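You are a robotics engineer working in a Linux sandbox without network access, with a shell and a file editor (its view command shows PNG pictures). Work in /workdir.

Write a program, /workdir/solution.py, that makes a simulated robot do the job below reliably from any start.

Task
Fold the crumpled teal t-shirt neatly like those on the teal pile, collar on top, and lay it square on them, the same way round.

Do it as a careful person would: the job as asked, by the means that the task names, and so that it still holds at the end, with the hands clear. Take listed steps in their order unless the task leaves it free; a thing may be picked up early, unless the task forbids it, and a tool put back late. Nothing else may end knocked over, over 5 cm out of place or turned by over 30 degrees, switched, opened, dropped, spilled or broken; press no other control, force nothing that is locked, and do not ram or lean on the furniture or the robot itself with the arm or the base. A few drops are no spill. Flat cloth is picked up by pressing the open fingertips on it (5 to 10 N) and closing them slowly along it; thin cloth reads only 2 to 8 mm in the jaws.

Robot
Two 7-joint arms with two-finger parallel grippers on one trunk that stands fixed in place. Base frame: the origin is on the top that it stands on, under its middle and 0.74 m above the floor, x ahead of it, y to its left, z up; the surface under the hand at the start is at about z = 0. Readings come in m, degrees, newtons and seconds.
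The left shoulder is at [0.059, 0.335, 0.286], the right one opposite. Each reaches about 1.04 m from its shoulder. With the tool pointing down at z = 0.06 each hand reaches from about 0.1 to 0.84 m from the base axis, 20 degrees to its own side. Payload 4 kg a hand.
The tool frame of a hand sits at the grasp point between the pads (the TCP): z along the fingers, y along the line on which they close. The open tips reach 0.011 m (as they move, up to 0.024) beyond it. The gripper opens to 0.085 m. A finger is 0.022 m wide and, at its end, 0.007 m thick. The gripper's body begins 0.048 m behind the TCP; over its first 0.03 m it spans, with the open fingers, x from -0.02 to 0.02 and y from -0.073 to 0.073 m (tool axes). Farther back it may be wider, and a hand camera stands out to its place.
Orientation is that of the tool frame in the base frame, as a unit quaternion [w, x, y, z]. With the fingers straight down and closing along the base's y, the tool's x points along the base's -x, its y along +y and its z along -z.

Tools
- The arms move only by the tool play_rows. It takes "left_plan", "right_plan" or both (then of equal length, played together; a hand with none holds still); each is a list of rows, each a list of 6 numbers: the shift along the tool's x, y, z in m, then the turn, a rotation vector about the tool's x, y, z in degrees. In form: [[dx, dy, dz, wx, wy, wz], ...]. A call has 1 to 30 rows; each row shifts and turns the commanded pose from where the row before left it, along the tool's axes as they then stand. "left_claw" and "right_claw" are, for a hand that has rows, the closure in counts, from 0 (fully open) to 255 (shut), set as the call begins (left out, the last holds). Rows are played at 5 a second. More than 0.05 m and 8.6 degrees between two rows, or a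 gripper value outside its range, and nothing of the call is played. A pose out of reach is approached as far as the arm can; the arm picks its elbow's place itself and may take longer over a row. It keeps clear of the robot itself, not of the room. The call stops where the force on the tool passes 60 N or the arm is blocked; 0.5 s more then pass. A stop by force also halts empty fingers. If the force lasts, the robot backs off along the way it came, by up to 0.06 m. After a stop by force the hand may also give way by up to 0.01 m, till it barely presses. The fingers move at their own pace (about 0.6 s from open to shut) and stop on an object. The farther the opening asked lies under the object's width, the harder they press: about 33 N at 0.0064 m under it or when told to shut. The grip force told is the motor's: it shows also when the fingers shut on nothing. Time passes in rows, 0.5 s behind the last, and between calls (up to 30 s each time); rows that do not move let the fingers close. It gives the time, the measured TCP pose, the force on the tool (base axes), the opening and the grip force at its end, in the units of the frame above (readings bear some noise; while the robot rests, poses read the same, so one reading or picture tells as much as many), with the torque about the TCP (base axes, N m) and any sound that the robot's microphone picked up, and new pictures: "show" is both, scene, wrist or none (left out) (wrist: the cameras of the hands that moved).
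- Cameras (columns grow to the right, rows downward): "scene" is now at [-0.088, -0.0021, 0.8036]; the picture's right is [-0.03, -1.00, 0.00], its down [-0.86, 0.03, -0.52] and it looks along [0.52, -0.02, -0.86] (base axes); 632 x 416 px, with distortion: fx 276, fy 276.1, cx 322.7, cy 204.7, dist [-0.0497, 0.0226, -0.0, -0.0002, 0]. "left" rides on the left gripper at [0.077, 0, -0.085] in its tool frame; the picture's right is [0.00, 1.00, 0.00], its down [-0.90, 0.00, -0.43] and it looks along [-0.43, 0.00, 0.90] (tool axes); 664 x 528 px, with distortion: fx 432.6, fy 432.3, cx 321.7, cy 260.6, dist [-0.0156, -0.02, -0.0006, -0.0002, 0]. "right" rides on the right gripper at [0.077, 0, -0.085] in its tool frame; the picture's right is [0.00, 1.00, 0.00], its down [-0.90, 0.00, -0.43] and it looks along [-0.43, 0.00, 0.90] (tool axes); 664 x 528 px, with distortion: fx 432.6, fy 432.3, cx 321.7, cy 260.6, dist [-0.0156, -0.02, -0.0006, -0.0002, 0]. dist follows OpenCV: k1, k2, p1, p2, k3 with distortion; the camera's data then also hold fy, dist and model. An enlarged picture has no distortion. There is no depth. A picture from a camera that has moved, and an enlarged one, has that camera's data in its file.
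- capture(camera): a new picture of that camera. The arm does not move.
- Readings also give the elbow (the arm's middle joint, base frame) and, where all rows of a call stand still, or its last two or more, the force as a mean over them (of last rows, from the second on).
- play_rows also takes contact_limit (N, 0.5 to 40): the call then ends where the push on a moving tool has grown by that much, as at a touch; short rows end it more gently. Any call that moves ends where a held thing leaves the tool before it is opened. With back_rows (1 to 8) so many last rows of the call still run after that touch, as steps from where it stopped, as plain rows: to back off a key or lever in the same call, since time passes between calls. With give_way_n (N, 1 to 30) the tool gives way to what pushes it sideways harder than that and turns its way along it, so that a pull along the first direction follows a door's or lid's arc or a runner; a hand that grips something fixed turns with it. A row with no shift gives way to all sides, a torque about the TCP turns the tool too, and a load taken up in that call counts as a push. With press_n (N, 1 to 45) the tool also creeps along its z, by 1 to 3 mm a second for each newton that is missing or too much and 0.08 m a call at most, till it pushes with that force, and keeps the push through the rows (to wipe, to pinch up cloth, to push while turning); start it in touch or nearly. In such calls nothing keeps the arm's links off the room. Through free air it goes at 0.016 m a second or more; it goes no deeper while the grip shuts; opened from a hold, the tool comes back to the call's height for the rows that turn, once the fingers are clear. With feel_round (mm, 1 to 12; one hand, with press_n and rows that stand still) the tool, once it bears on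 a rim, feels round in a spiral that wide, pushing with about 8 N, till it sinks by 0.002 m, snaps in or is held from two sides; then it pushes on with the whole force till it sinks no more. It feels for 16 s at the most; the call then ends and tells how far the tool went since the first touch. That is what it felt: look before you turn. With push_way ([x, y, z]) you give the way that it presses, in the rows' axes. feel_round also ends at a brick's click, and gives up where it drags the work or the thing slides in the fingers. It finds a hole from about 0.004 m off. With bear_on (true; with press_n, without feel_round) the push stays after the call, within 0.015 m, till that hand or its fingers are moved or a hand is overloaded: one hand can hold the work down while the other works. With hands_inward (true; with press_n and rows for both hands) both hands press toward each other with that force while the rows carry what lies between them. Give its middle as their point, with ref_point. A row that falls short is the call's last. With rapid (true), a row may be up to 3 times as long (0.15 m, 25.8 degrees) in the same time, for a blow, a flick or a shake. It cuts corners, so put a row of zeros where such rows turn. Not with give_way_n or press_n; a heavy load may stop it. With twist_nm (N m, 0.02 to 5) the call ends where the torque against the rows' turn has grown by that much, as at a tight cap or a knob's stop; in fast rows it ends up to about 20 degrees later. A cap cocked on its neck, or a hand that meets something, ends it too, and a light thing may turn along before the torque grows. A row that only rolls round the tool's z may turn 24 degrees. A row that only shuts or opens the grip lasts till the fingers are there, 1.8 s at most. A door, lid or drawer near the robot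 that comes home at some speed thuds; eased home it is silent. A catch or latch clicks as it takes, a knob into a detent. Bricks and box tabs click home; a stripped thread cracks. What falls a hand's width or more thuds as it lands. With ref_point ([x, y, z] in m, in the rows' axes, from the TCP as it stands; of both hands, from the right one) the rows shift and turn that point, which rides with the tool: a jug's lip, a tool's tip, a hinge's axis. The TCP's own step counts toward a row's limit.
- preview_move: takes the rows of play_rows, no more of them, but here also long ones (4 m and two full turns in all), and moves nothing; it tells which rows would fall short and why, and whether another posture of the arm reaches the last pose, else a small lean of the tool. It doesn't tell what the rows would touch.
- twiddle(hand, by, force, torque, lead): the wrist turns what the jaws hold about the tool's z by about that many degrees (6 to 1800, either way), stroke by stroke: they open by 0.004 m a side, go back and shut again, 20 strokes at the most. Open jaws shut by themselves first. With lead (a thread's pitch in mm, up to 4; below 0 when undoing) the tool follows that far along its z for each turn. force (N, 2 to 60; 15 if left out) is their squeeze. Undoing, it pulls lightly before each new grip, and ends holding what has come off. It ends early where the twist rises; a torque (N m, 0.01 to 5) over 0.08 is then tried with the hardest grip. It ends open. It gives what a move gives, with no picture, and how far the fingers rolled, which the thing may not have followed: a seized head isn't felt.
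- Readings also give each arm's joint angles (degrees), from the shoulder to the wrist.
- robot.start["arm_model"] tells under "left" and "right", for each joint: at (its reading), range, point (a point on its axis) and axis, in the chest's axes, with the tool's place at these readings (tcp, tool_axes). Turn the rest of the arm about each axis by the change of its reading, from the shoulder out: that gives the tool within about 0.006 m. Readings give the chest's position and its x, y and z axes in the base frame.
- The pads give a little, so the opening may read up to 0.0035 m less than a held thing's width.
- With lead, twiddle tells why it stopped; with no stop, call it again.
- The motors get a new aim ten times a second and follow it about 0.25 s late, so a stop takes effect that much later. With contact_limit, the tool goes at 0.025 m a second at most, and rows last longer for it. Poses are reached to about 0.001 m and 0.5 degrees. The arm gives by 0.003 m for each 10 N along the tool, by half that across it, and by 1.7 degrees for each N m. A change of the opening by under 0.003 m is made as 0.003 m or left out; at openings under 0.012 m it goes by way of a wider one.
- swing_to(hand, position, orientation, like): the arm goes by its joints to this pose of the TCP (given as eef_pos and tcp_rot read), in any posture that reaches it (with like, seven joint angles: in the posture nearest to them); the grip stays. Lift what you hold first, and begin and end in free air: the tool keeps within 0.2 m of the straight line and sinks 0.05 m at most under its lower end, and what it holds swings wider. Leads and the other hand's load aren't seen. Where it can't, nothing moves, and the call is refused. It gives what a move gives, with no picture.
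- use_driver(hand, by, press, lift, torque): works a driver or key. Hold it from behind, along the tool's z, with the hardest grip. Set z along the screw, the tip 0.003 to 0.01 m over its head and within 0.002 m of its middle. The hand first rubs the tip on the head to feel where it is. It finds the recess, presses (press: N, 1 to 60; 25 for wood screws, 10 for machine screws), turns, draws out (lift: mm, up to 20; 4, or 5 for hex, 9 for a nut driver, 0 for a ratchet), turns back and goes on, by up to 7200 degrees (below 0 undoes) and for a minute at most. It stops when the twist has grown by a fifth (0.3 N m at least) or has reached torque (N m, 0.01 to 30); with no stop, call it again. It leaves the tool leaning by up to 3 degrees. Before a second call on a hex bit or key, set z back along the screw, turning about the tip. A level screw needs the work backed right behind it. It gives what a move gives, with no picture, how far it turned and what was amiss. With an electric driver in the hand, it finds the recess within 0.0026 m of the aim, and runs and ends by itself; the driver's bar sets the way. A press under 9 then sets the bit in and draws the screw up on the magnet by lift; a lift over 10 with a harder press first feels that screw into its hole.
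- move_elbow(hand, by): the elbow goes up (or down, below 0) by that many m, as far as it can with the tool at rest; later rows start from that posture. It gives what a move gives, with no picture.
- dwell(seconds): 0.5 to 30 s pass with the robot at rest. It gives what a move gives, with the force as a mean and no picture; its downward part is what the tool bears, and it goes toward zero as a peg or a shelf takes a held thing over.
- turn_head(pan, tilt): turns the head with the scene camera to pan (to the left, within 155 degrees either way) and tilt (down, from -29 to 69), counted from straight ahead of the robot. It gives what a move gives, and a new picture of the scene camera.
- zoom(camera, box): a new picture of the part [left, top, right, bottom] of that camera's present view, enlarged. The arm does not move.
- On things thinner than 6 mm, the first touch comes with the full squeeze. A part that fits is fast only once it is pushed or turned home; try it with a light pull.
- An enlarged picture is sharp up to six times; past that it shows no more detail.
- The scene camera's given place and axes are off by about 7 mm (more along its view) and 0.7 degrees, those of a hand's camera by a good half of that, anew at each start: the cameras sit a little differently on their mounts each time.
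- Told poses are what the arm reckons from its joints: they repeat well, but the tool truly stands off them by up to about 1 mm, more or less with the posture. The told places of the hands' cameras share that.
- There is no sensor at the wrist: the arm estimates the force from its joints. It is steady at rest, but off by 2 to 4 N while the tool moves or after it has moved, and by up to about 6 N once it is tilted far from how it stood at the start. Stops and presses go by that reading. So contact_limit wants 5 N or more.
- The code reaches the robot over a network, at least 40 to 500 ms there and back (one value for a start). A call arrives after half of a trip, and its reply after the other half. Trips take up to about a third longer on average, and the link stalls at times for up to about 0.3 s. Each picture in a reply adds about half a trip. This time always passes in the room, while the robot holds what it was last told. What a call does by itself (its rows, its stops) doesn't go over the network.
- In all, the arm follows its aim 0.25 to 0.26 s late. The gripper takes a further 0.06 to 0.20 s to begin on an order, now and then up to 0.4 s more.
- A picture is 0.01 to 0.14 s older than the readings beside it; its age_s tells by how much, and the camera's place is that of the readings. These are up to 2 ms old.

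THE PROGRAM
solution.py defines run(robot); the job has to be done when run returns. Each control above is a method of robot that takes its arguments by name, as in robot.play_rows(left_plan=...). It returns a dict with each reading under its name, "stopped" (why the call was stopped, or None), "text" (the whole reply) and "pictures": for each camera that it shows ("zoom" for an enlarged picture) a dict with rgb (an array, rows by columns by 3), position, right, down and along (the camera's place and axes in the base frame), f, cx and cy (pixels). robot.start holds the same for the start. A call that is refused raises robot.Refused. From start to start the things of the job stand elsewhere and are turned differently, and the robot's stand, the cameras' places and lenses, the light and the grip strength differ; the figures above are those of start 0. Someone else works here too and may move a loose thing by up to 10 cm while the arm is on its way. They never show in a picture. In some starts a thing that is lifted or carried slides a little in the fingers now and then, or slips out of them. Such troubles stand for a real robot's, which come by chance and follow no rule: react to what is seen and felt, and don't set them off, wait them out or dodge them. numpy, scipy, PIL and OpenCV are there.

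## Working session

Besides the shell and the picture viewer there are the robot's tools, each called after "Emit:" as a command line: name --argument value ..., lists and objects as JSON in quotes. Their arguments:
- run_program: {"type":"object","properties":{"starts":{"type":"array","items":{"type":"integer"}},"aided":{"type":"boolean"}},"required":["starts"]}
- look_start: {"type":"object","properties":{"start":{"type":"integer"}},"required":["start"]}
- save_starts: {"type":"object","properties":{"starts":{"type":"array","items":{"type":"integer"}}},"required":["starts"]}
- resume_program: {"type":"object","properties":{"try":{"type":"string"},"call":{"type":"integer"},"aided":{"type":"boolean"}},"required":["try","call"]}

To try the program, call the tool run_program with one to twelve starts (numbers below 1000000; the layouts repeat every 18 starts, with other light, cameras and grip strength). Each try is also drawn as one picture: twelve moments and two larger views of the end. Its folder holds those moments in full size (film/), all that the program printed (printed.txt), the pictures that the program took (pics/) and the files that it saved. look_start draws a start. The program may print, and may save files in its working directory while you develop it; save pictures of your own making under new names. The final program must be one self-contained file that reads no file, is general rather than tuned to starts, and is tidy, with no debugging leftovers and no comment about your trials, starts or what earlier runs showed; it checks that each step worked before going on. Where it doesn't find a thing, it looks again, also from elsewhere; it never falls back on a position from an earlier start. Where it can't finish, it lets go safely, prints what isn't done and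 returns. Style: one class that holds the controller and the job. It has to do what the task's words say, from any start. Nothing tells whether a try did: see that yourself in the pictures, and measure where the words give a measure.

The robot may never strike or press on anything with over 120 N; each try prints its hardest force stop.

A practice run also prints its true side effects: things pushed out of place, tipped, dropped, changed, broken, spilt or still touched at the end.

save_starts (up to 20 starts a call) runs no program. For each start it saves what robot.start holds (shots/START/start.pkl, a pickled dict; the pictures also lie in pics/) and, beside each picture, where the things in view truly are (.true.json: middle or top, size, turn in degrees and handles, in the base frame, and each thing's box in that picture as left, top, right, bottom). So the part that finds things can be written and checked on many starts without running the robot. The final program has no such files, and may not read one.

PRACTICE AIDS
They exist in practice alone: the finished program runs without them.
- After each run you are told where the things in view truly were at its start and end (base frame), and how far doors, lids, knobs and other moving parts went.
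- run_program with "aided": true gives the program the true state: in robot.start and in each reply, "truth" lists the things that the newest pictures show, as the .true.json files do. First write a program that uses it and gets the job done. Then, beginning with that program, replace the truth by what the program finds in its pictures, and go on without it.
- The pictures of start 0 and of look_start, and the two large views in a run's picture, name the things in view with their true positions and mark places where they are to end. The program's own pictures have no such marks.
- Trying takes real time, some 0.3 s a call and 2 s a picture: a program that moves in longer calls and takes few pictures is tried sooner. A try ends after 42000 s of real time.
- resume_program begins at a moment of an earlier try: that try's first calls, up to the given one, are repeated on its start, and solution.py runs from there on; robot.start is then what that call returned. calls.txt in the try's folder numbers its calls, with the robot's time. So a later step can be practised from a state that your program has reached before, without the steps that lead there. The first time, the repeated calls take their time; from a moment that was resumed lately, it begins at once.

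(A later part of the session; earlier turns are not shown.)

```bash
cd /workdir; sed -n 440,870p src/p4_class.py
```

```text
        return bool(self.approach(choices, [CARRYING] + LAYING, LEAST_MARGINS[:1], 4))

    def folding_cost(self, origin, angle, ends, sides, leasts=LEAST_MARGINS):
        """How hard it is to fold and pile a flat shirt that lies here, with these ends and these grips on its sides."""
        hem, top = ends
        line = top - self.pile.length
        folds = [self.hem_tracks([hem, hem], line)]
        folds += [self.side_tracks(points, side, [self.width / 2] * 2) for side, points in sides.items()]
        tasks = [(fold_choices(tracks, origin, angle), FOLDING) for tracks in folds]
        tasks.append((self.pile_choices(spot([line, 0], origin, angle), angle, self.pile.length, [0, 0]), PILING))
        cost = 0.0
        for choices, give in tasks:
            plan = self.approach(choices, give, leasts)
            if not plan:
                return UNREACHABLE
            cost += plan.cost
        return min(cost, UNREACHABLE - 1)

    def ranked_places(self, footprint, moves, angles=range(-180, 180, 15), count=1):
        """The best few origins at each angle for a footprint that must lie free and for moves, the easiest first."""
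        origins, places = grid(np.arange(0, 0.66, 0.0125), np.arange(-0.66, 0.66, 0.0125)), []
        footprint = np.vstack([footprint, (footprint + footprint.mean(0)) / 2, footprint.mean(0)])
        for angle in angles:
            room = sample(self.room, spot(footprint, origins[:, None], angle))
            crowding = (np.maximum(1 - room / 0.03, 0) ** 2).sum(1)
            keep = np.argsort(crowding)[:800]
            cost = crowding[keep] + (distance(spot(footprint.mean(0), origins[keep], angle), [0.33, 0]) / 0.3) ** 2
            for tracks in moves:
                poses = placed(tracks, 0, angle)[:, None] + np.c_[origins[keep], np.zeros((len(keep), 4))][:, None]
                cost += np.min([sum(awkwardness(hand, track, self.space).mean(-1) for hand, track in way.items())
                                for way in either_way(poses)], 0)
            picked = []
            for k in np.argsort(cost)[:(cost < cost.min() + 6).sum()]:
                if len(picked) < count and all(distance(origins[keep[k]], place.origin) > 0.024 for place in picked):
                    picked.append(SimpleNamespace(origin=origins[keep[k]], angle=angle, cost=cost[k]))
            places += picked
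        return sorted(places, key=lambda place: place.cost)

    # ------------------------------------------------------------ spreading the shirt

    def spread(self, shirt):
        """Takes the shirt by the best hold that it offers: its hem, a cuff, or else any tip."""
        hems, slanted = ([hem for hem in found if clear_of_print(shirt, hem)]
                         for found in (hems_of(shirt.edge), slanted_hems_of(shirt.edge)))
        cuffs = cuffs_of(shirt.edge)
        promising = self.lays < MOST_LAYS and self.setbacks < 2 and shirt.area > 0.055
        self.lays += 1
        if promising and hems and shirt.area > 0.07:
            self.spread_by_hem(shirt, hems[0])
        elif promising and cuffs:
            self.spread_by_cuff(shirt, *cuffs[0])
        elif promising and slanted and self.lays < 3:
            self.spread_by_hem(shirt, slanted[0])
        else:
            self.lays, self.roughness = 0, np.inf
            self.draw_out(shirt)

    def over_table(self, shirt, point):
        """The point, or the nearest one of the shirt that has the table under it."""
        if shirt is None or sample(self.table, point) > 0.006:
            return point
        firm = cell_points(np.argwhere(morph(shirt.mask, cv2.MORPH_ERODE, 0.008) & (self.table > 0.008)))
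        return firm[distance(firm, point).argmin()]

    def draw_out(self, shirt):
        """Takes the cloth by a tip, draws it out in a line and spreads it between that tip and the far one."""
        tips = tips_of(shirt)[:3]
        choices, places = [], []
        for (rank, tip), (hand, other) in itertools.product(enumerate(tips), (HANDS, HANDS[::-1])):
            start = np.r_[self.over_table(shirt, tip.point + 0.018 * tip.inward), 0, bearing(tip.inward), 0, 0]
            lays = [placed(lay_track(LINE_DEPTH, 0), place.origin, place.angle) for place in self.places['line']]
            costs = [place.cost + awkwardness(hand, lay, self.space).mean()
                     + awkwardness(other, lay[1] * [1, 1, 0, 1, 1, 1], self.space)
                     + 8 * max(0, SIDE[hand] * heading(place.angle)[1] + 0.5)
                     for place, lay in zip(self.places['line'], lays)]
            rank = (rank - max(self.draws - 1, 0)) % len(tips)
            for k in np.argsort(costs)[:2]:
                lays[k][:, 3], lays[k][-1, 2] = start[3], 0.025
                rise = [start + share * (lays[k][0] - start) + [0, 0, 0.06, 0, 0, 0] for share in (0.2, 0.6)]
                choices.append(({hand: np.vstack([start, rise, lays[k]])}, costs[k] + 30 * rank))
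                places.append(self.places['line'][k])
        self.draws += 1
        plan = self.approach(choices, [GRABBING] + [DANGLING] * 8)
        self.pinch(plan, 0.045, shirt)
        (hand, track), = plan.tracks.items()
        self.carry({hand: track[1:]})
        self.expected = spot([0.22, 0], places[plan.choice].origin, places[plan.choice].angle)
        self.take_far_tip(hand, HANDS[hand == 'left'])
        lifts = self.lifts(self.pose, SPREAD_DEPTH)
        self.carry(self.first_clear(lifts, [CARRYING] * 5, 'the hands cannot lift the cloth', least=-0.012).tracks)
        self.stretch()
        self.lay('spread')

    def take_far_tip(self, hand, other):
        """Gives the other hand a thin tip at the far end of the cloth that trails from the one."""
        refused = []
        for last in (False, False, True):
            line = self.find_shirt()
            farthest = distance(line.edge, self.pose[hand][:2]).max()
            tips, choices = [], []
            for tip in corners(line.edge, 0.02, 35):
                short = farthest - distance(tip.point, self.pose[hand][:2])
                if short < 0.08:
                    tried = sum(distance(tip.point, point) < 0.04 for point in refused)
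                    point = self.over_table(line, tip.point + 0.013 * tip.inward)
                    grip = np.r_[point, 0, bearing(tip.inward) + 90, 0, 0]
                    choices.append(({other: grip[None]}, short / 0.02 - tip.turn / 8 + 20 * tried))
                    tips.append(tip.point)
            if not tips:
                raise RuntimeError('the cloth shows no far tip')
            plan = self.approach(choices, [GRABBING])
            self.pinch(plan, 0.034, line)
            if last or self.reply[f'{other}_opening'] < 0.0055:
                return
            refused.append(tips[plan.choice])
            self.set_jaws([other], 0.034)
            self.holding.discard(other)
            self.move({other: [self.pose[other] + [0, 0, 0.1, 0, 0, 0]]})
            self.park()

    def spread_by_cuff(self, shirt, cuff, sleeve):
        """Spreads the shirt between an open cuff and the end that lies farthest from it, which lays the hem bare."""
        far = shirt.edge[distance(shirt.edge, cuff).argmax()]
        near = shirt.edge[distance(shirt.edge, far) < 0.035]
        inward = unit(near.mean(0) - far + 0.01 * unit(shirt.centre - far))
        grips = [(cuff + 0.014 * sleeve, bearing(sleeve)), (far + 0.018 * inward, bearing(inward))]
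        plan = self.approach(self.lift_choices(shirt, grips, SPREAD_DEPTH), [GRABBING] + [CARRYING] * 5, tries=12)
        self.pinch(plan, 0.038, shirt)
        self.carry({hand: track[1:] for hand, track in plan.tracks.items()})
        self.stretch()
        self.lay('spread')

    def hem_lifts(self, shirt, hem):
        """Choices of tracks that take these corners of the hem and hold the shirt up by them."""
        across = unit(hem[1] - hem[0])
        grips = [(corner + HEM_PINCH[1] * left_of(across) + 0.014 * sign * across, bearing(across) + 90)
                 for corner, sign in zip(hem, (1, -1))]
        return self.lift_choices(shirt, grips, HEM_DEPTH)

    def spread_by_hem(self, shirt, hem):
        """Holds the shirt up by these corners of its hem and lays it out flat on its front."""
        lifts, whole = self.hem_lifts(shirt, hem), []
        for lift, cost in lifts[:2]:
            side = np.sign((lift['right'][0, :2] - lift['left'][0, :2]) @ (hem[1] - hem[0]))
            hanging = {hand: track[-1] for hand, track in lift.items()}
            for way in self.lay_ways(hanging, 'flat', -side if shirt.printed > 0.0002 else side)[:14]:
                whole.append(({hand: np.vstack([lift[hand], way.tracks[hand]]) for hand in HANDS}, cost + way.cost))
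        plan = self.approach(whole, LIFTING + LAYING, tries=32) or self.approach(lifts, LIFTING, tries=12)
        self.pinch(plan, HEM_PINCH[0], shirt)
        self.carry({hand: track[1:len(LIFTING)] for hand, track in plan.tracks.items()})
        self.place = self.lay('flat')
        self.collar_angle, self.folding = self.place.angle, False
        self.flat_lays += 1

    def lifts(self, start, depth):
        """Choices of tracks from these poses to where the hands hold cloth up, side by side over the free table."""
        line, high = start['left'][:2] - start['right'][:2], depth + 0.05
        span, heights = min(np.linalg.norm(line), 0.4), [0.1, 0.2, high / 2 + 0.13, high, high]
        return [(swing_tracks(start, side_by_side(self.hub + [ahead, 0], span), heights),
                 40 * ahead + (wrapped(bearing(line) - 90) / 90) ** 2) for ahead in (0, 0.04, 0.08)]

    def lift_choices(self, shirt, grips, depth):
        """The lifts from two (point, closing angle) grips, by either hand, with the grips as their first poses."""
        starts = either_way([np.r_[self.over_table(shirt, point), 0, closing + 90, 0, 0] for point, closing in grips])
        return [({hand: np.vstack([start[hand], tracks[hand]]) for hand in HANDS}, cost)
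                for lifts in zip(*(self.lifts(start, depth) for start in starts))
                for start, (tracks, cost) in zip(starts, lifts)]

    def stretch(self):
        """Moves the hands apart till the cloth between them is taut."""
        slack = 0.5 - distance(self.pose['left'][:2], self.pose['right'][:2])
        apart = {hand: [self.pose[hand] + [0, SIDE[hand] * slack / 2, 0, 0, 0, 0]] for hand in HANDS}
        self.move(apart, 0.01, contact_limit=5)
        self.check_hold()

    def front_faces_robot(self):
        """Whether the scene camera sees the print on the cloth that hangs between the hands."""
        middle = (self.pose['left'][:3] + self.pose['right'][:3]) / 2
        chest = [middle + [0, y, z] for y, z in itertools.product((-0.14, 0.14), (0.04 - middle[2], -0.03))]
        picture = self.zoom(chest)
        image, decoy = picture['rgb'].copy(), project(picture, at_height(ring(self.pile.mark, 0.05), self.pile.top))
        cv2.fillConvexPoly(image, cv2.convexHull(decoy.astype(np.int32)), (0, 0, 0))
        return shows_print(image)

    def lay_ways(self, hanging, kind, front_down):
        """Ways to lay cloth from these poses at a place of this kind, the likeliest first.

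        front_down is the side of a place (1 left, -1 right) that the left hand is on when the front comes to lie below.
        """
        ways = []
        for place, side in itertools.product(self.places[kind], (1, -1)):
            ways.append(lay_way(hanging, kind, place, side))
            ways[-1].cost = place.cost + (100 if kind == 'flat' else 12) * (side != front_down)
        return sorted(ways, key=lambda way: way.cost + (way.turn / 65) ** 4)

    def lay(self, kind):
        """Lays the hanging cloth, front down if it can be done, at a place of this kind, and returns the place."""
        ways = self.lay_ways(self.pose, kind, 1 if self.front_faces_robot() else -1)[:44]
        plan = self.first_clear([(way.tracks, way.cost) for way in ways], LAYING, 'there is no place to lay the cloth')
        self.expected = ways[plan.choice].middle
        self.set_down(plan.tracks, 0.035)
        return ways[plan.choice].place

    # ------------------------------------------------------------ folding

    def roughness_of(self, frame):
        """Below 1 where a spread shirt shows its full length and width, its collar and both its shoulders."""
        neck, misfit = neck_in(frame)
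        drop = frame.length - profile(frame, (1, 0), neck + np.array([-1, 1]) * self.width / 2).min()
        return max((SHIRT_LENGTH - frame.length) / 0.022, (SHIRT_WIDTH - frame.width) / 0.013,
                   misfit / 0.0055, drop / 0.04, abs(neck) / 0.015)

    def fold_on(self, frame):
        """Takes the next step in folding the shirt; False if it lies as no step of the folding should leave it."""
        long, flanks = frame.length > 0.375, [flank(frame, side)[1] for side in (1, -1)]
        if frame.shape.printed > 0.0002:
            return False
        if not self.folding or (long and frame.width > 0.28):
            return self.begin_folding(frame)
        if long and frame.width > self.pile.width + 0.035:
            along, out = flank(frame, 1)
            folded = np.array([np.median(out[abs(along - at) < 0.05]) for at in (0.09, 0.32)])
            self.fold_side(frame, -1, self.width - [0, 2 * TAPER] - folded)
            return True
        if max(out.max() - np.median(out) for out in flanks) > STICKING_OUT:
            return False
        if abs(sum(np.median(out) for out in flanks) - self.width) > SIZE_TOLERANCE:
            return False
        if long:
            self.fold_hem(frame)
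        elif abs(frame.length - self.length) < SIZE_TOLERANCE:
            self.put_on_pile(frame)
        else:
            return False
        return True

    def begin_folding(self, frame):
        """Folds the first side of a flat shirt; False if it has to be laid anew."""
        before, self.roughness = self.roughness, self.roughness_of(frame)
        if self.roughness > min(1 + 0.06 * self.flat_lays, 1.6):
            if self.roughness > np.clip(0.9 * before, 1.7, 3.2):
                self.lays = MOST_LAYS
            return False
        sides = {side: side_grips(frame, side) for side in (1, -1)}
        if self.folding_cost(frame.origin, frame.angle, (0, frame.length), sides) == UNREACHABLE:
            self.place.cost += 20
            return False
        self.folding = True
        self.fold_side(frame, 1, neck_in(frame)[0] + self.width / 2 - [0, TAPER])
        return True

    def fold(self, frame, tracks, opening, layers):
        plan = self.approach(fold_choices(tracks, frame.origin, frame.angle), FOLDING)
        self.pinch(plan, opening, frame.shape, layers)
        self.set_down({hand: track[1:] for hand, track in plan.tracks.items()}, 0.022, 0.03)

    def side_tracks(self, points, side, lines):
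        """Tracks, in the shirt's frame, that fold a side's (along, out) points at the hem and the sleeve in.

        lines tells how far out the fold is to run at each.
        """
        def track(point, line, inset, lean):
            along, out = point
            end = 2 * line - out + inset + 0.85 * SIDE_PINCH[0] - 0.003
            return fold_track((along, side * (out - inset)), (along, side * end), 90, lean, 0.7, 0.009)

        hem, sleeve = track(points[0], lines[0], SIDE_PINCH[1], 0), track(points[1], lines[1], 0.013, 30)
        return np.array([wiped(hem, 0.006), withdrawn(sleeve)])

    def fold_side(self, frame, side, lines):
        """Folds a side in by its hem and its sleeve."""
        self.fold(frame, self.side_tracks(side_grips(frame, side), side, lines), SIDE_PINCH[0], 2)

    def hem_tracks(self, ends, line):
        """Tracks, in the shirt's frame, that fold the hem, which ends here on the left and right, up over a line."""
        opening, inset = STRIP_PINCH
        tracks = [fold_track((end + inset, across), (2 * line - end - inset - 0.85 * opening + 0.006, across),
                             0, 0, 0.75, 0.018) for end, across in zip(ends, self.grips)]
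        return np.array([wiped(track, 0.002) for track in tracks])

    def fold_hem(self, frame):
        """Folds the hem up to the shoulders."""
        tracks = self.hem_tracks(near_end(frame, self.grips), frame.length - self.length - 0.01)
        self.fold(frame, tracks, STRIP_PINCH[0], 4)

    # ------------------------------------------------------------ piling

    def pile_choices(self, origin, angle, length, ends):
        """Choices of tracks that hang the folded shirt from its fold and draw it over the pile, collar up.

        ends tells how far along its frame the fold lies at the left and the right grip.
        """
        pile, inset, low = self.pile, PACKET_PINCH[1], 0.016
        depth = length - inset - 0.015
        high, end = depth + pile.top + 0.06, (pile.length + length) / 2 - depth - 0.004
        choices, turns = [], (-20, 20) if abs(wrapped(angle - pile.angle)) < 20 else (0,)
        for side, turn, bulge, beyond in itertools.product((1, -1), turns, (0, 0.12, 0.2), (0.035, 0.012)):
            if side * heading(pile.angle)[0] > 0.5:
                continue
            start = end + depth + beyond
            down = [(start, high, 0), (start, depth + pile.top, 4), (start - 0.06, depth + pile.top - 0.025, 6),
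                    (end + depth / 2 - 0.02, depth / 2 + pile.top + 0.015, 14), (end + 0.02, pile.top + 0.045, 20),
                    (end, pile.top + low, 20), (end - 0.04, pile.top + low, 20), (end - 0.045, pile.top + 0.11, 8)]
            lift, put = {}, {}
            for hand, out, fold in zip(HANDS[::side], self.grips, ends):
                track = [[along, -out, z, 0, lean, 0] for along, z, lean in down]
                put[hand] = reaching_across(hand, placed(track, pile.origin, pile.angle))
                across = put[hand][-3, 4:] @ left_of(heading(pile.angle))
                # A hand that leans far across drags its side of the shirt on, so it stops short.
                put[hand][:, :2] += 0.0006 * max(abs(across) - 28, 0) * heading(pile.angle)
                inward = np.clip(across / 2, -20, 20)
                up = [(fold + inset, 0), (0.045, 0.06), (0.12, 0.16), (0.16, high)]
                lift[hand] = placed([[along, out, z, 90, 0, -inward] for along, z in up], origin, angle)
            poses = [{hand: part[hand][k] for hand in HANDS} for part, k in ((lift, -1), (put, 0))]
            tracks = swing_tracks(*poses, [high] * 5, turn)
            for hand, swing in tracks.items():
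                swing[:, 0] += bulge * np.array([0, 0.7, 1, 0.9, 0])
                put[hand][:, 3] = swing[-1, 3]
                tracks[hand] = np.vstack([lift[hand], reaching_across(hand, swing[1:-1]), put[hand]])
            choices.append((tracks, 5 * bulge + 150 * (0.035 - beyond)))
        return choices

    def put_on_pile(self, packet):
        if not self.measure_pile(self.pile.centre):
            self.park()
            self.find_pile([self.capture('scene')])
        self.park()
        ends = near_end(packet, self.grips) + 0.004 * self.setbacks
        plan = self.approach(self.pile_choices(packet.origin, packet.angle, packet.length, ends), PILING, tries=24)
        self.pinch(plan, PACKET_PINCH[0], packet.shape, 8)
        if self.setbacks < 2 and min(self.reply[f'{hand}_opening'] for hand in HANDS) < 0.005:
            raise RuntimeError('a hand holds only the outer layers')
        self.collar_angle, self.on_pile = None, True
        self.carry({hand: track[1:4] for hand, track in plan.tracks.items()}, 0.035)
        self.carry({hand: track[4:8] for hand, track in plan.tracks.items()}, 0.03)
        self.set_down({hand: track[8:] for hand, track in plan.tracks.items()}, 0.022, 0.025)

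    def lies_square(self, top):
        """Whether what lies on the pile keeps to its edges and shows collar and print in their places."""
        pile = self.pile
        edge, size = spot(top.edge - pile.origin, 0, -pile.angle), np.array([pile.length, pile.width])
        frame = SimpleNamespace(edge=edge, length=edge[:, 0].max())
        beyond = (abs(edge - [pile.length / 2, 0]) - size / 2).max()
        sticking_out = max(flank(frame, side)[1].max() - np.median(flank(frame, side)[1]) for side in (1, -1))
        if beyond > 0.022 or (np.ptp(edge, axis=0) - size).max() > 0.028 or sticking_out > 0.015:
            return False
        if abs(collar_in(top.image, pile.origin, pile.angle, pile.length)) > 0.026:
            return False
        along, across = spot(top.marks.mean(0) - pile.mark, 0, -pile.angle) if top.printed > 0.0005 else (1, 1)
        return -0.015 < along < 0.04 and abs(across) < 0.028

    def check_pile(self):
        """The closing words if the job ends here; a shirt that lies askew is taken off again while there is time."""
        pile = self.pile
        picture = self.look_down(pile.centre)
        self.park()
        shapes = self.shapes_in(picture, pile.top + 0.014)
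        shapes = [shape for shape in shapes if distance(shape.centre, pile.centre) < 0.2]
        beside = self.shapes_in(self.zoom_round(self.hub, 0.7), 0.004, 0.015, beside_pile=True)
        if beside or not shapes:
            self.on_pile = False
            return None
        top = min(shapes, key=lambda shape: distance(shape.centre, pile.centre))
        if self.lies_square(top):
            return 'The shirt lies folded on the pile.'
        if self.reply['t'] > LAST_RESTART:
            return 'Not done: the shirt is on the pile, but does not lie square on it.'
        self.take_off_pile(top)
        return None

    def take_off_pile(self, top):
        """Lifts the shirt straight up by its middle and sets it down on the free table."""
        lift = np.array([[*top.centre, z, self.pile.angle, 0, 0] for z in (self.pile.top + 0.008, 0.2, 0.4)])
        choices = [({hand: lift + [0, 0, 0, turn, 0, 0]}, 0) for hand, turn in itertools.product(HANDS, (0, 90))]
        plan = self.approach(choices, [GRABBING] + [DANGLING] * 2)
        self.pinch(plan, 0.05, None, 8, self.pile.top + 0.004)
        self.carry({hand: track[1:] for hand, track in plan.tracks.items()})
        self.on_pile, self.flat_lays = False, 0
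        self.let_go()

    # ------------------------------------------------------------ the job

    def advance(self):
        """Looks how things lie and takes the step that is due; returns the closing words once the job has ended."""
        if self.places is None:
            self.survey()
        if self.on_pile:
            return self.check_pile()
        if self.pile_has_moved():
            self.find_pile([self.capture('scene')])
        shirt = self.find_shirt()
        if self.collar_angle is not None and self.setbacks >= 3:
            self.place.cost += 20
        elif self.collar_angle is not None:
            frame = squared_up(shirt, self.collar_angle)
            if abs(frame.width - self.width) < 0.035:
                frame = self.seen_from_above(frame)
            self.collar_angle = frame.angle
            if self.fold_on(frame):
                return None
        self.collar_angle = None
        if self.reply['t'] > TIME_LIMIT:
            return 'Not done: the shirt is not folded and not on the pile.'
        self.spread(shirt)
        return None

    def work(self):
        troubles = (RuntimeError, ValueError, IndexError, self.robot.Refused)
        for _ in range(STEP_LIMIT):
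            try:
                if words := self.advance():
                    print(words)
                    return
                self.setbacks = 0
            except troubles as trouble:
                print(f'Starting this step again: {trouble}')
                self.setbacks += 1
                with contextlib.suppress(*troubles):
                    self.let_go()
            if self.setbacks > 8:
                break
        print('Not done: the shirt was not seen to lie folded on the pile.')


def run(robot):
    ShirtFolder(robot).work()
```

```bash
cd /workdir/dev; cat devwrap.py e13.py; cat t_sq.py; cat vis.py; ls ../runs | tail -30
```

```text
import time, os, re, builtins, pickle, traceback
np.set_printoptions(precision=3, suppress=True, linewidth=200)
_log=open('log.txt','a',buffering=1)
def log(*a): builtins.print(*a,file=_log)
def start_no(): return int(re.findall(r'start(\d+)',os.getcwd())[-1])
class Spy:
    max_calls=300; max_wall=6300; max_t=360
    def __init__(s,robot): s.r=robot; s.start=robot.start; s.Refused=robot.Refused; s.n=0; s.t0=time.time(); s.truth=None; s.piles=None; s.t=0
    def __getattr__(s,name):
        def call(**k):
            if s.n>s.max_calls or time.time()-s.t0>s.max_wall or s.t>s.max_t: log('GUARD'); builtins.print('GUARD',s.n,s.t); raise SystemExit
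            r=getattr(s.r,name)(**k); s.n+=1; s.t=r.get('t',s.t)
            if name=='play_rows':
                hs=[h for h in HANDS if h+'_plan' in k]
                log(f"{s.n} t={r['t']} w={time.time()-s.t0:.0f} n={len(k[hs[0]+'_plan'])} {str(r['stopped'] or '')[:60]}",*[f"{h[0]}: {read_pose(r,h,0)[:3]} {read_pose(r,h,0)[3:].round()} F{np.array(r[h+'_wrist_force']).round()} o={r[h+'_opening']} e{np.round(r[h+'_elbow'],2)} j{np.round(r[h+'_joint angles']).astype(int)}" for h in hs])
                for ln in r['text'].split('\n'):
                    if 'reach' in ln or 'sound' in ln or 'heard' in ln: log('     !',ln[:200])
            else: log(s.n,name,k)
            T=r.get('truth') or []
            for t in T:
                if 'own_corners' in t: s.truth=t
            s.piles=[t for t in T if 'folded' in t['name'] and 'own_corners' not in t] or s.piles
            return r
        return call
def traced(cls):
    for name in 'survey draw_out take_far_tip spread_by_cuff spread_by_hem front_faces_robot fold_on fold_side fold_hem put_on_pile check_pile take_off_pile let_go has_moved pile_has_moved measure_pile find_shirt is_clear seen_from_above'.split():
        def wrap(f,name=name):
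            def g(self,*a,**k):
                if name not in('has_moved','pile_has_moved','find_shirt','front_faces_robot','measure_pile','fold_on','is_clear','seen_from_above'): log('==',name,*[round(float(v),3) for v in a if isinstance(v,(int,float))],*(np.round(a[2],3) if name=='fold_side' else [])); self.story=getattr(self,'story',[])+[name.split('_')[-1]]
                if name=='fold_on':
                    F=a[0]; at=np.array([.03,.1,.2,.3,.37]) if F.length>.3 else np.array([.02,.06,.1,.14,.18]); n=neck_in(F)
                    log(f'   rough {self.roughness_of(F):.2f} lays {self.lays} {self.flat_lays}\n   FRAME o={F.origin} a={F.angle:.1f} L={F.length:.3f} W={F.width:.3f} neck={n[0]:.3f} res={n[1]*1000:.1f} left={(1000*profile(F,(0,1),at)).round()} right={(1000*profile(F,(0,-1),at)).round()} out={[round(1000*(flank(F,q)[1].max()-np.median(flank(F,q)[1]))) for q in(1,-1)]} drop={(1000*(F.length-profile(F,(1,0),n[0]+np.array([.08,-.08])))).round()}')
                r=f(self,*a,**k)
                if name=='find_shirt':
                    t=self.robot.truth or {}
                    log(f'   LOOK {self.robot.n} at={r.centre.round(3).tolist()} area={r.area:.3f} print={r.printed:.4f}',{k:np.array(t[k])[...,:2].tolist() if k!='lies_open' and k!='top_z' else t[k] for k in('own_corners','neck','lies_open','top_z') if k in t})
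                elif name=='measure_pile' and r: log('   pile',{k:np.round(v,3).tolist() for k,v in vars(self.pile).items() if k!='corners'},[(p['centre'],p.get('yaw')) for p in self.robot.piles or []])
                elif name=='seen_from_above': log(f'   SCENE o={a[0].origin} a={a[0].angle:.1f} L={a[0].length:.3f} W={a[0].width:.3f}','kept' if r is a[0] else '')
                elif name=='survey': pickle.dump(self.mounts,open('mounts.pkl','wb')); log('   hub',self.hub,*[f'\n   {k}: '+' '.join(f'{p.origin.round(2)}{p.angle}:{p.cost:.1f}' for p in sorted(v,key=lambda p:p.cost)[:16 if k=='flat' else 5]) for k,v in self.places.items()])
                elif name=='check_pile': log('   END',r,self.robot.truth)
                elif name=='is_clear':
                    if not r and not QUIET: log('   not clear',a[1],why())
                elif name=='front_faces_robot' or (name.endswith('moved') and r) or (name=='fold_on' and not r): log('  ',name,r)
                return r
            return g
        setattr(cls,name,wrap(getattr(cls,name)))
traced(ShirtFolder)
def print(*a): log('SAY',*a); builtins.print(*a)
_followed=followed; _eased=eased; LAST={}
_jf=joint_frames
def followed(hand,poses,*a):
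    b,m=_followed(hand,poses,*a); LAST[hand]=(b,m,poses); LAST['args',hand]=a; return b,m
def which_joint(h,i):
    global joint_frames
    seen=[]
    def jf(model,angles): seen.append(angles); return _jf(model,angles)
    joint_frames=jf; a=LAST['args',h]; _followed(h,LAST[h][2][:i+1],*a); joint_frames=_jf
    lo,hi=np.transpose(a[1]['range']); q=seen[-1]; j=np.minimum(q-lo,hi-q).argmin(); return f'J{j+1}{q.round().astype(int).tolist()}'
def why():
    out=[]
    for h in HANDS:
        b,m,P=LAST[h]
        for k,n in enumerate('trunk table space pile joint miss'.split()):
            if m[:,k].min()<0: i=m[:,k].argmin(); out.append(f'{h[0]}.{n}={m[i,k]:.3f}@{i}/{len(P)}{P[i].round(2)}'+(which_joint(h,i) if n=='joint' and DETAIL else ''))
    g=gap(LAST['left'][0],LAST['right'][0])-0.004; i=g.argmin()
    if g[i]<0: out.append(f'gap={g[i]:.3f}@{i}/{len(g)}{LAST["left"][2][i].round(2)}{LAST["right"][2][i].round(2)}')
    return ' '.join(out)
def eased(w,g,space,c):
    r=_eased(w,g,space,c); LAST['eased']=r,space; return r
_plans=plans
def plans(*a,**k):
    f=_plans(*a,**k)
    if not f and not QUIET:
        (P,c,m),space=LAST['eased']; j=m.min(1).argmax(); i=m[j].argmin(); N='trunk table space pile far near bend twist back sway'.split()
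        log('   no plan',m[j].round(3),*[f'{h[0]}{P[h][j,i].round(2)} {N[posture(h,P[h][j,i],space)[1].argmin()]}={posture(h,P[h][j,i],space)[1].min():.3f}' for h in HANDS])
    return f
DETAIL=False; QUIET=False; _fc=ShirtFolder.folding_cost
def fc(self,*a):
    global QUIET
    QUIET=True; r=_fc(self,*a); QUIET=False
    if len(a)<5: log('   folding cost',r)
    return r
ShirtFolder.folding_cost=fc
def run(robot):
    R=Spy(robot); R.max_t=1000; R.max_wall=15500; R.max_calls=700; s=ShirtFolder(R); square=s.lies_square; forced=[start_no() in (648,669,41,40)]
    def sq(top):
        r=square(top); c=collar_in(top.image,s.pile.origin,s.pile.angle,s.pile.length); log('   SQUARE',r,round(c,3),forced); s.story.append('OK' if r else 'REJECT')
        if forced[0]: forced[0]=False; s.story.append('FORCED'); return False
        return r
    s.lies_square=sq
    try: s.work()
    finally: builtins.print(' '.join(getattr(s,'story',[])),R.t)
import sys,re,glob,pickle
from vis import *
exec(open('/workdir/src/p4_class.py').read())
run=sys.argv[1]; ims=[]; names=[]
for d in sorted(glob.glob(f'/workdir/runs/{run}_start*')):
    st=d.split('start')[-1]
    M=pickle.load(open(d+'/mounts.pkl','rb')); n={'left':0,'right':0}; step=''; pile=None
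    F={h:sorted(glob.glob(d+f'/pics/*_{h}.png'),key=lambda f:int(f.split('/')[-1].split('_')[0])) for h in n}
    for h in n: F[h]=[f for f in F[h] if not f.split('/')[-1].startswith('000')]
    for ln in open(d+'/log.txt'):
        if ln.startswith('== '): step=ln[3:].strip()
        if ln.startswith('   pile {'): pile=eval(ln[8:ln.index('}')+1])
        m=re.match(r"\d+ capture {'camera': '(left|right)'",ln)
        if m:
            n[m[1]]+=1
            if step in('check_pile',):
                p=remounted(load(F[m[1]][n[m[1]]-1]),M[m[1]]); z=pile['top']+0.014; im=top_view(p,z)
                P=min(cloth_patches(im),key=lambda q:distance(cell_points(np.argwhere(q).mean(0)),pile['centre'])); S=shape_of(P,im)
                pl=SimpleNamespace(**{k:np.array(v) for k,v in pile.items()})
                ok=ShirtFolder.lies_square(SimpleNamespace(pile=pl),S)
                edge,size=spot(S.edge-pl.origin,0,-pl.angle),np.array([pl.length,pl.width]); fr=SimpleNamespace(edge=edge,length=edge[:,0].max())
                print(st,ok,'beyond',(abs(edge-[pl.length/2,0])-size/2).max().round(3),'size',(np.ptp(edge,axis=0)-size).round(3),'stick',[round(flank(fr,q)[1].max()-np.median(flank(fr,q)[1]),3) for q in(1,-1)],'mark',spot(S.marks.mean(0)-pl.mark,0,-pl.angle).round(3),'printed',round(S.printed/pl.printed,2))
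                ims.append(cv2.resize(crop(im,np.array(pile['centre']),.16),(400,400),interpolation=cv2.INTER_CUBIC)); names.append(f'{st} {ok}')
sheet(ims,4,names)
import sys,glob,time,os
for f in ('p0_head','p1_vision','p2_shape','p3_arm'): exec(open(f'/workdir/src/{f}.py').read())
from cam import load
np.set_printoptions(precision=3,suppress=True,linewidth=200)
def px(p): c=point_cells(p); return (int(c[1]),int(c[0]))
def crop(im,c,r=0.33):
    i,j=point_cells(c); n=int(r/CELL); im=np.pad(im,((n,n),(n,n),(0,0)))
    return np.ascontiguousarray(im[i:i+2*n,j:j+2*n][::-1,::-1])
def sheet(ims,cols,names=None,w=None,out='/workdir/pics/m.png'):
    if w: ims=[cv2.resize(i,(w,int(w*i.shape[0]/i.shape[1])),interpolation=cv2.INTER_AREA) for i in ims]
    for i,n in zip(ims,names or []):
        for k,l in enumerate(n.split('\n')): cv2.putText(i,l,(3,13+14*k),cv2.FONT_HERSHEY_SIMPLEX,0.42,(255,255,255),1,cv2.LINE_AA)
    ims=ims+[np.zeros_like(ims[0])]*(-len(ims)%cols)
    cv2.imwrite(out,np.vstack([np.hstack(ims[k:k+cols]) for k in range(0,len(ims),cols)])[...,::-1])
011_start545
011_start549
011_start564
011_start568
011_start575
011_start579
012_start596
012_start598
012_start600
012_start601
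012_start603
012_start609
012_start612
012_start615
012_start617
012_start622
012_start625
012_start629
013_start631
013_start632
013_start634
013_start636
013_start637
013_start641
013_start643
013_start644
013_start645
013_start647
013_start648
013_start669
```

```bash
cd /workdir/dev; time python3 t_sq.py 013; cat lg.sh hs.py
```

```text
631 True beyond 0.006 size [0.01  0.001] stick [np.float64(0.004), np.float64(0.003)] mark [0.004 0.001] printed 1.04
632 True beyond 0.012 size [0.009 0.018] stick [np.float64(0.01), np.float64(0.011)] mark [ 0.002 -0.007] printed 1.23
636 True beyond 0.013 size [0.013 0.001] stick [np.float64(0.006), np.float64(0.005)] mark [0.016 0.006] printed 1.21
637 False beyond 0.012 size [0.014 0.014] stick [np.float64(0.007), np.float64(0.006)] mark [ 0.009 -0.001] printed 1.26
637 True beyond 0.009 size [0.017 0.01 ] stick [np.float64(0.007), np.float64(0.011)] mark [ 0.007 -0.02 ] printed 1.21
641 True beyond 0.01 size [0.008 0.016] stick [np.float64(0.012), np.float64(0.008)] mark [-0.003 -0.009] printed 1.31
643 False beyond 0.014 size [0.007 0.017] stick [np.float64(0.01), np.float64(0.008)] mark [-0.014 -0.018] printed 1.15
643 False beyond 0.035 size [0.022 0.045] stick [np.float64(0.011), np.float64(0.015)] mark [ 0.007 -0.026] printed 1.14
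644 True beyond 0.005 size [0.008 0.002] stick [np.float64(0.005), np.float64(0.009)] mark [ 0.005 -0.001] printed 1.33
645 True beyond 0.011 size [0.014 0.018] stick [np.float64(0.011), np.float64(0.011)] mark [0.006 0.019] printed 1.17
647 False beyond 0.023 size [0.013 0.035] stick [np.float64(0.012), np.float64(0.008)] mark [-0.008 -0.006] printed 1.1
648 True beyond 0.005 size [0.009 0.003] stick [np.float64(0.004), np.float64(0.005)] mark [0.006 0.009] printed 1.36
648 True beyond 0.013 size [0.016 0.014] stick [np.float64(0.008), np.float64(0.008)] mark [ 0.01  -0.017] printed 1.31
669 True beyond 0.014 size [0.013 0.001] stick [np.float64(0.002), np.float64(0.005)] mark [0.004 0.   ] printed 1.35
#!/bin/bash
# lg.sh run start [from-pattern] : compact log
d=/workdir/runs/$1_start$2/log.txt; [ $1 = m ] && d=/tmp/m_start$2/log.txt
awk -v p="${3:-.}" '$0~p{on=1} on' $d | grep -v '^[0-9]* \(t=\|zoom\|capture\|swing_to\|turn_head\)' | grep -v '^   \(line\|spread\|flat\):' | sed -e "s/{'own_corners.*lies_open'/open/" | uniq | cut -c1-${4:-200}
"""harness: a surveyed ShirtFolder in the mock world"""
import os,sys,time,numpy as np,pickle
from mock2 import World
def surveyed(st,seed=0,patch=None):
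    d=f'/tmp/h_start{st+18*seed}'; os.makedirs(d,exist_ok=True); os.chdir(d); open('log.txt','w')
    ns={}; src=''.join(open(f'/workdir/src/{f}.py').read() for f in 'p0_head p1_vision p2_shape p3_arm p4_class'.split())
    exec(compile(src,'src','exec'),ns); m=World(ns,st,seed); s=ns['ShirtFolder'](m)
    if patch: patch(ns,s)
    s.survey(); return ns,m,s
real	0m4.441s
user	0m4.113s
sys	0m0.323s
```

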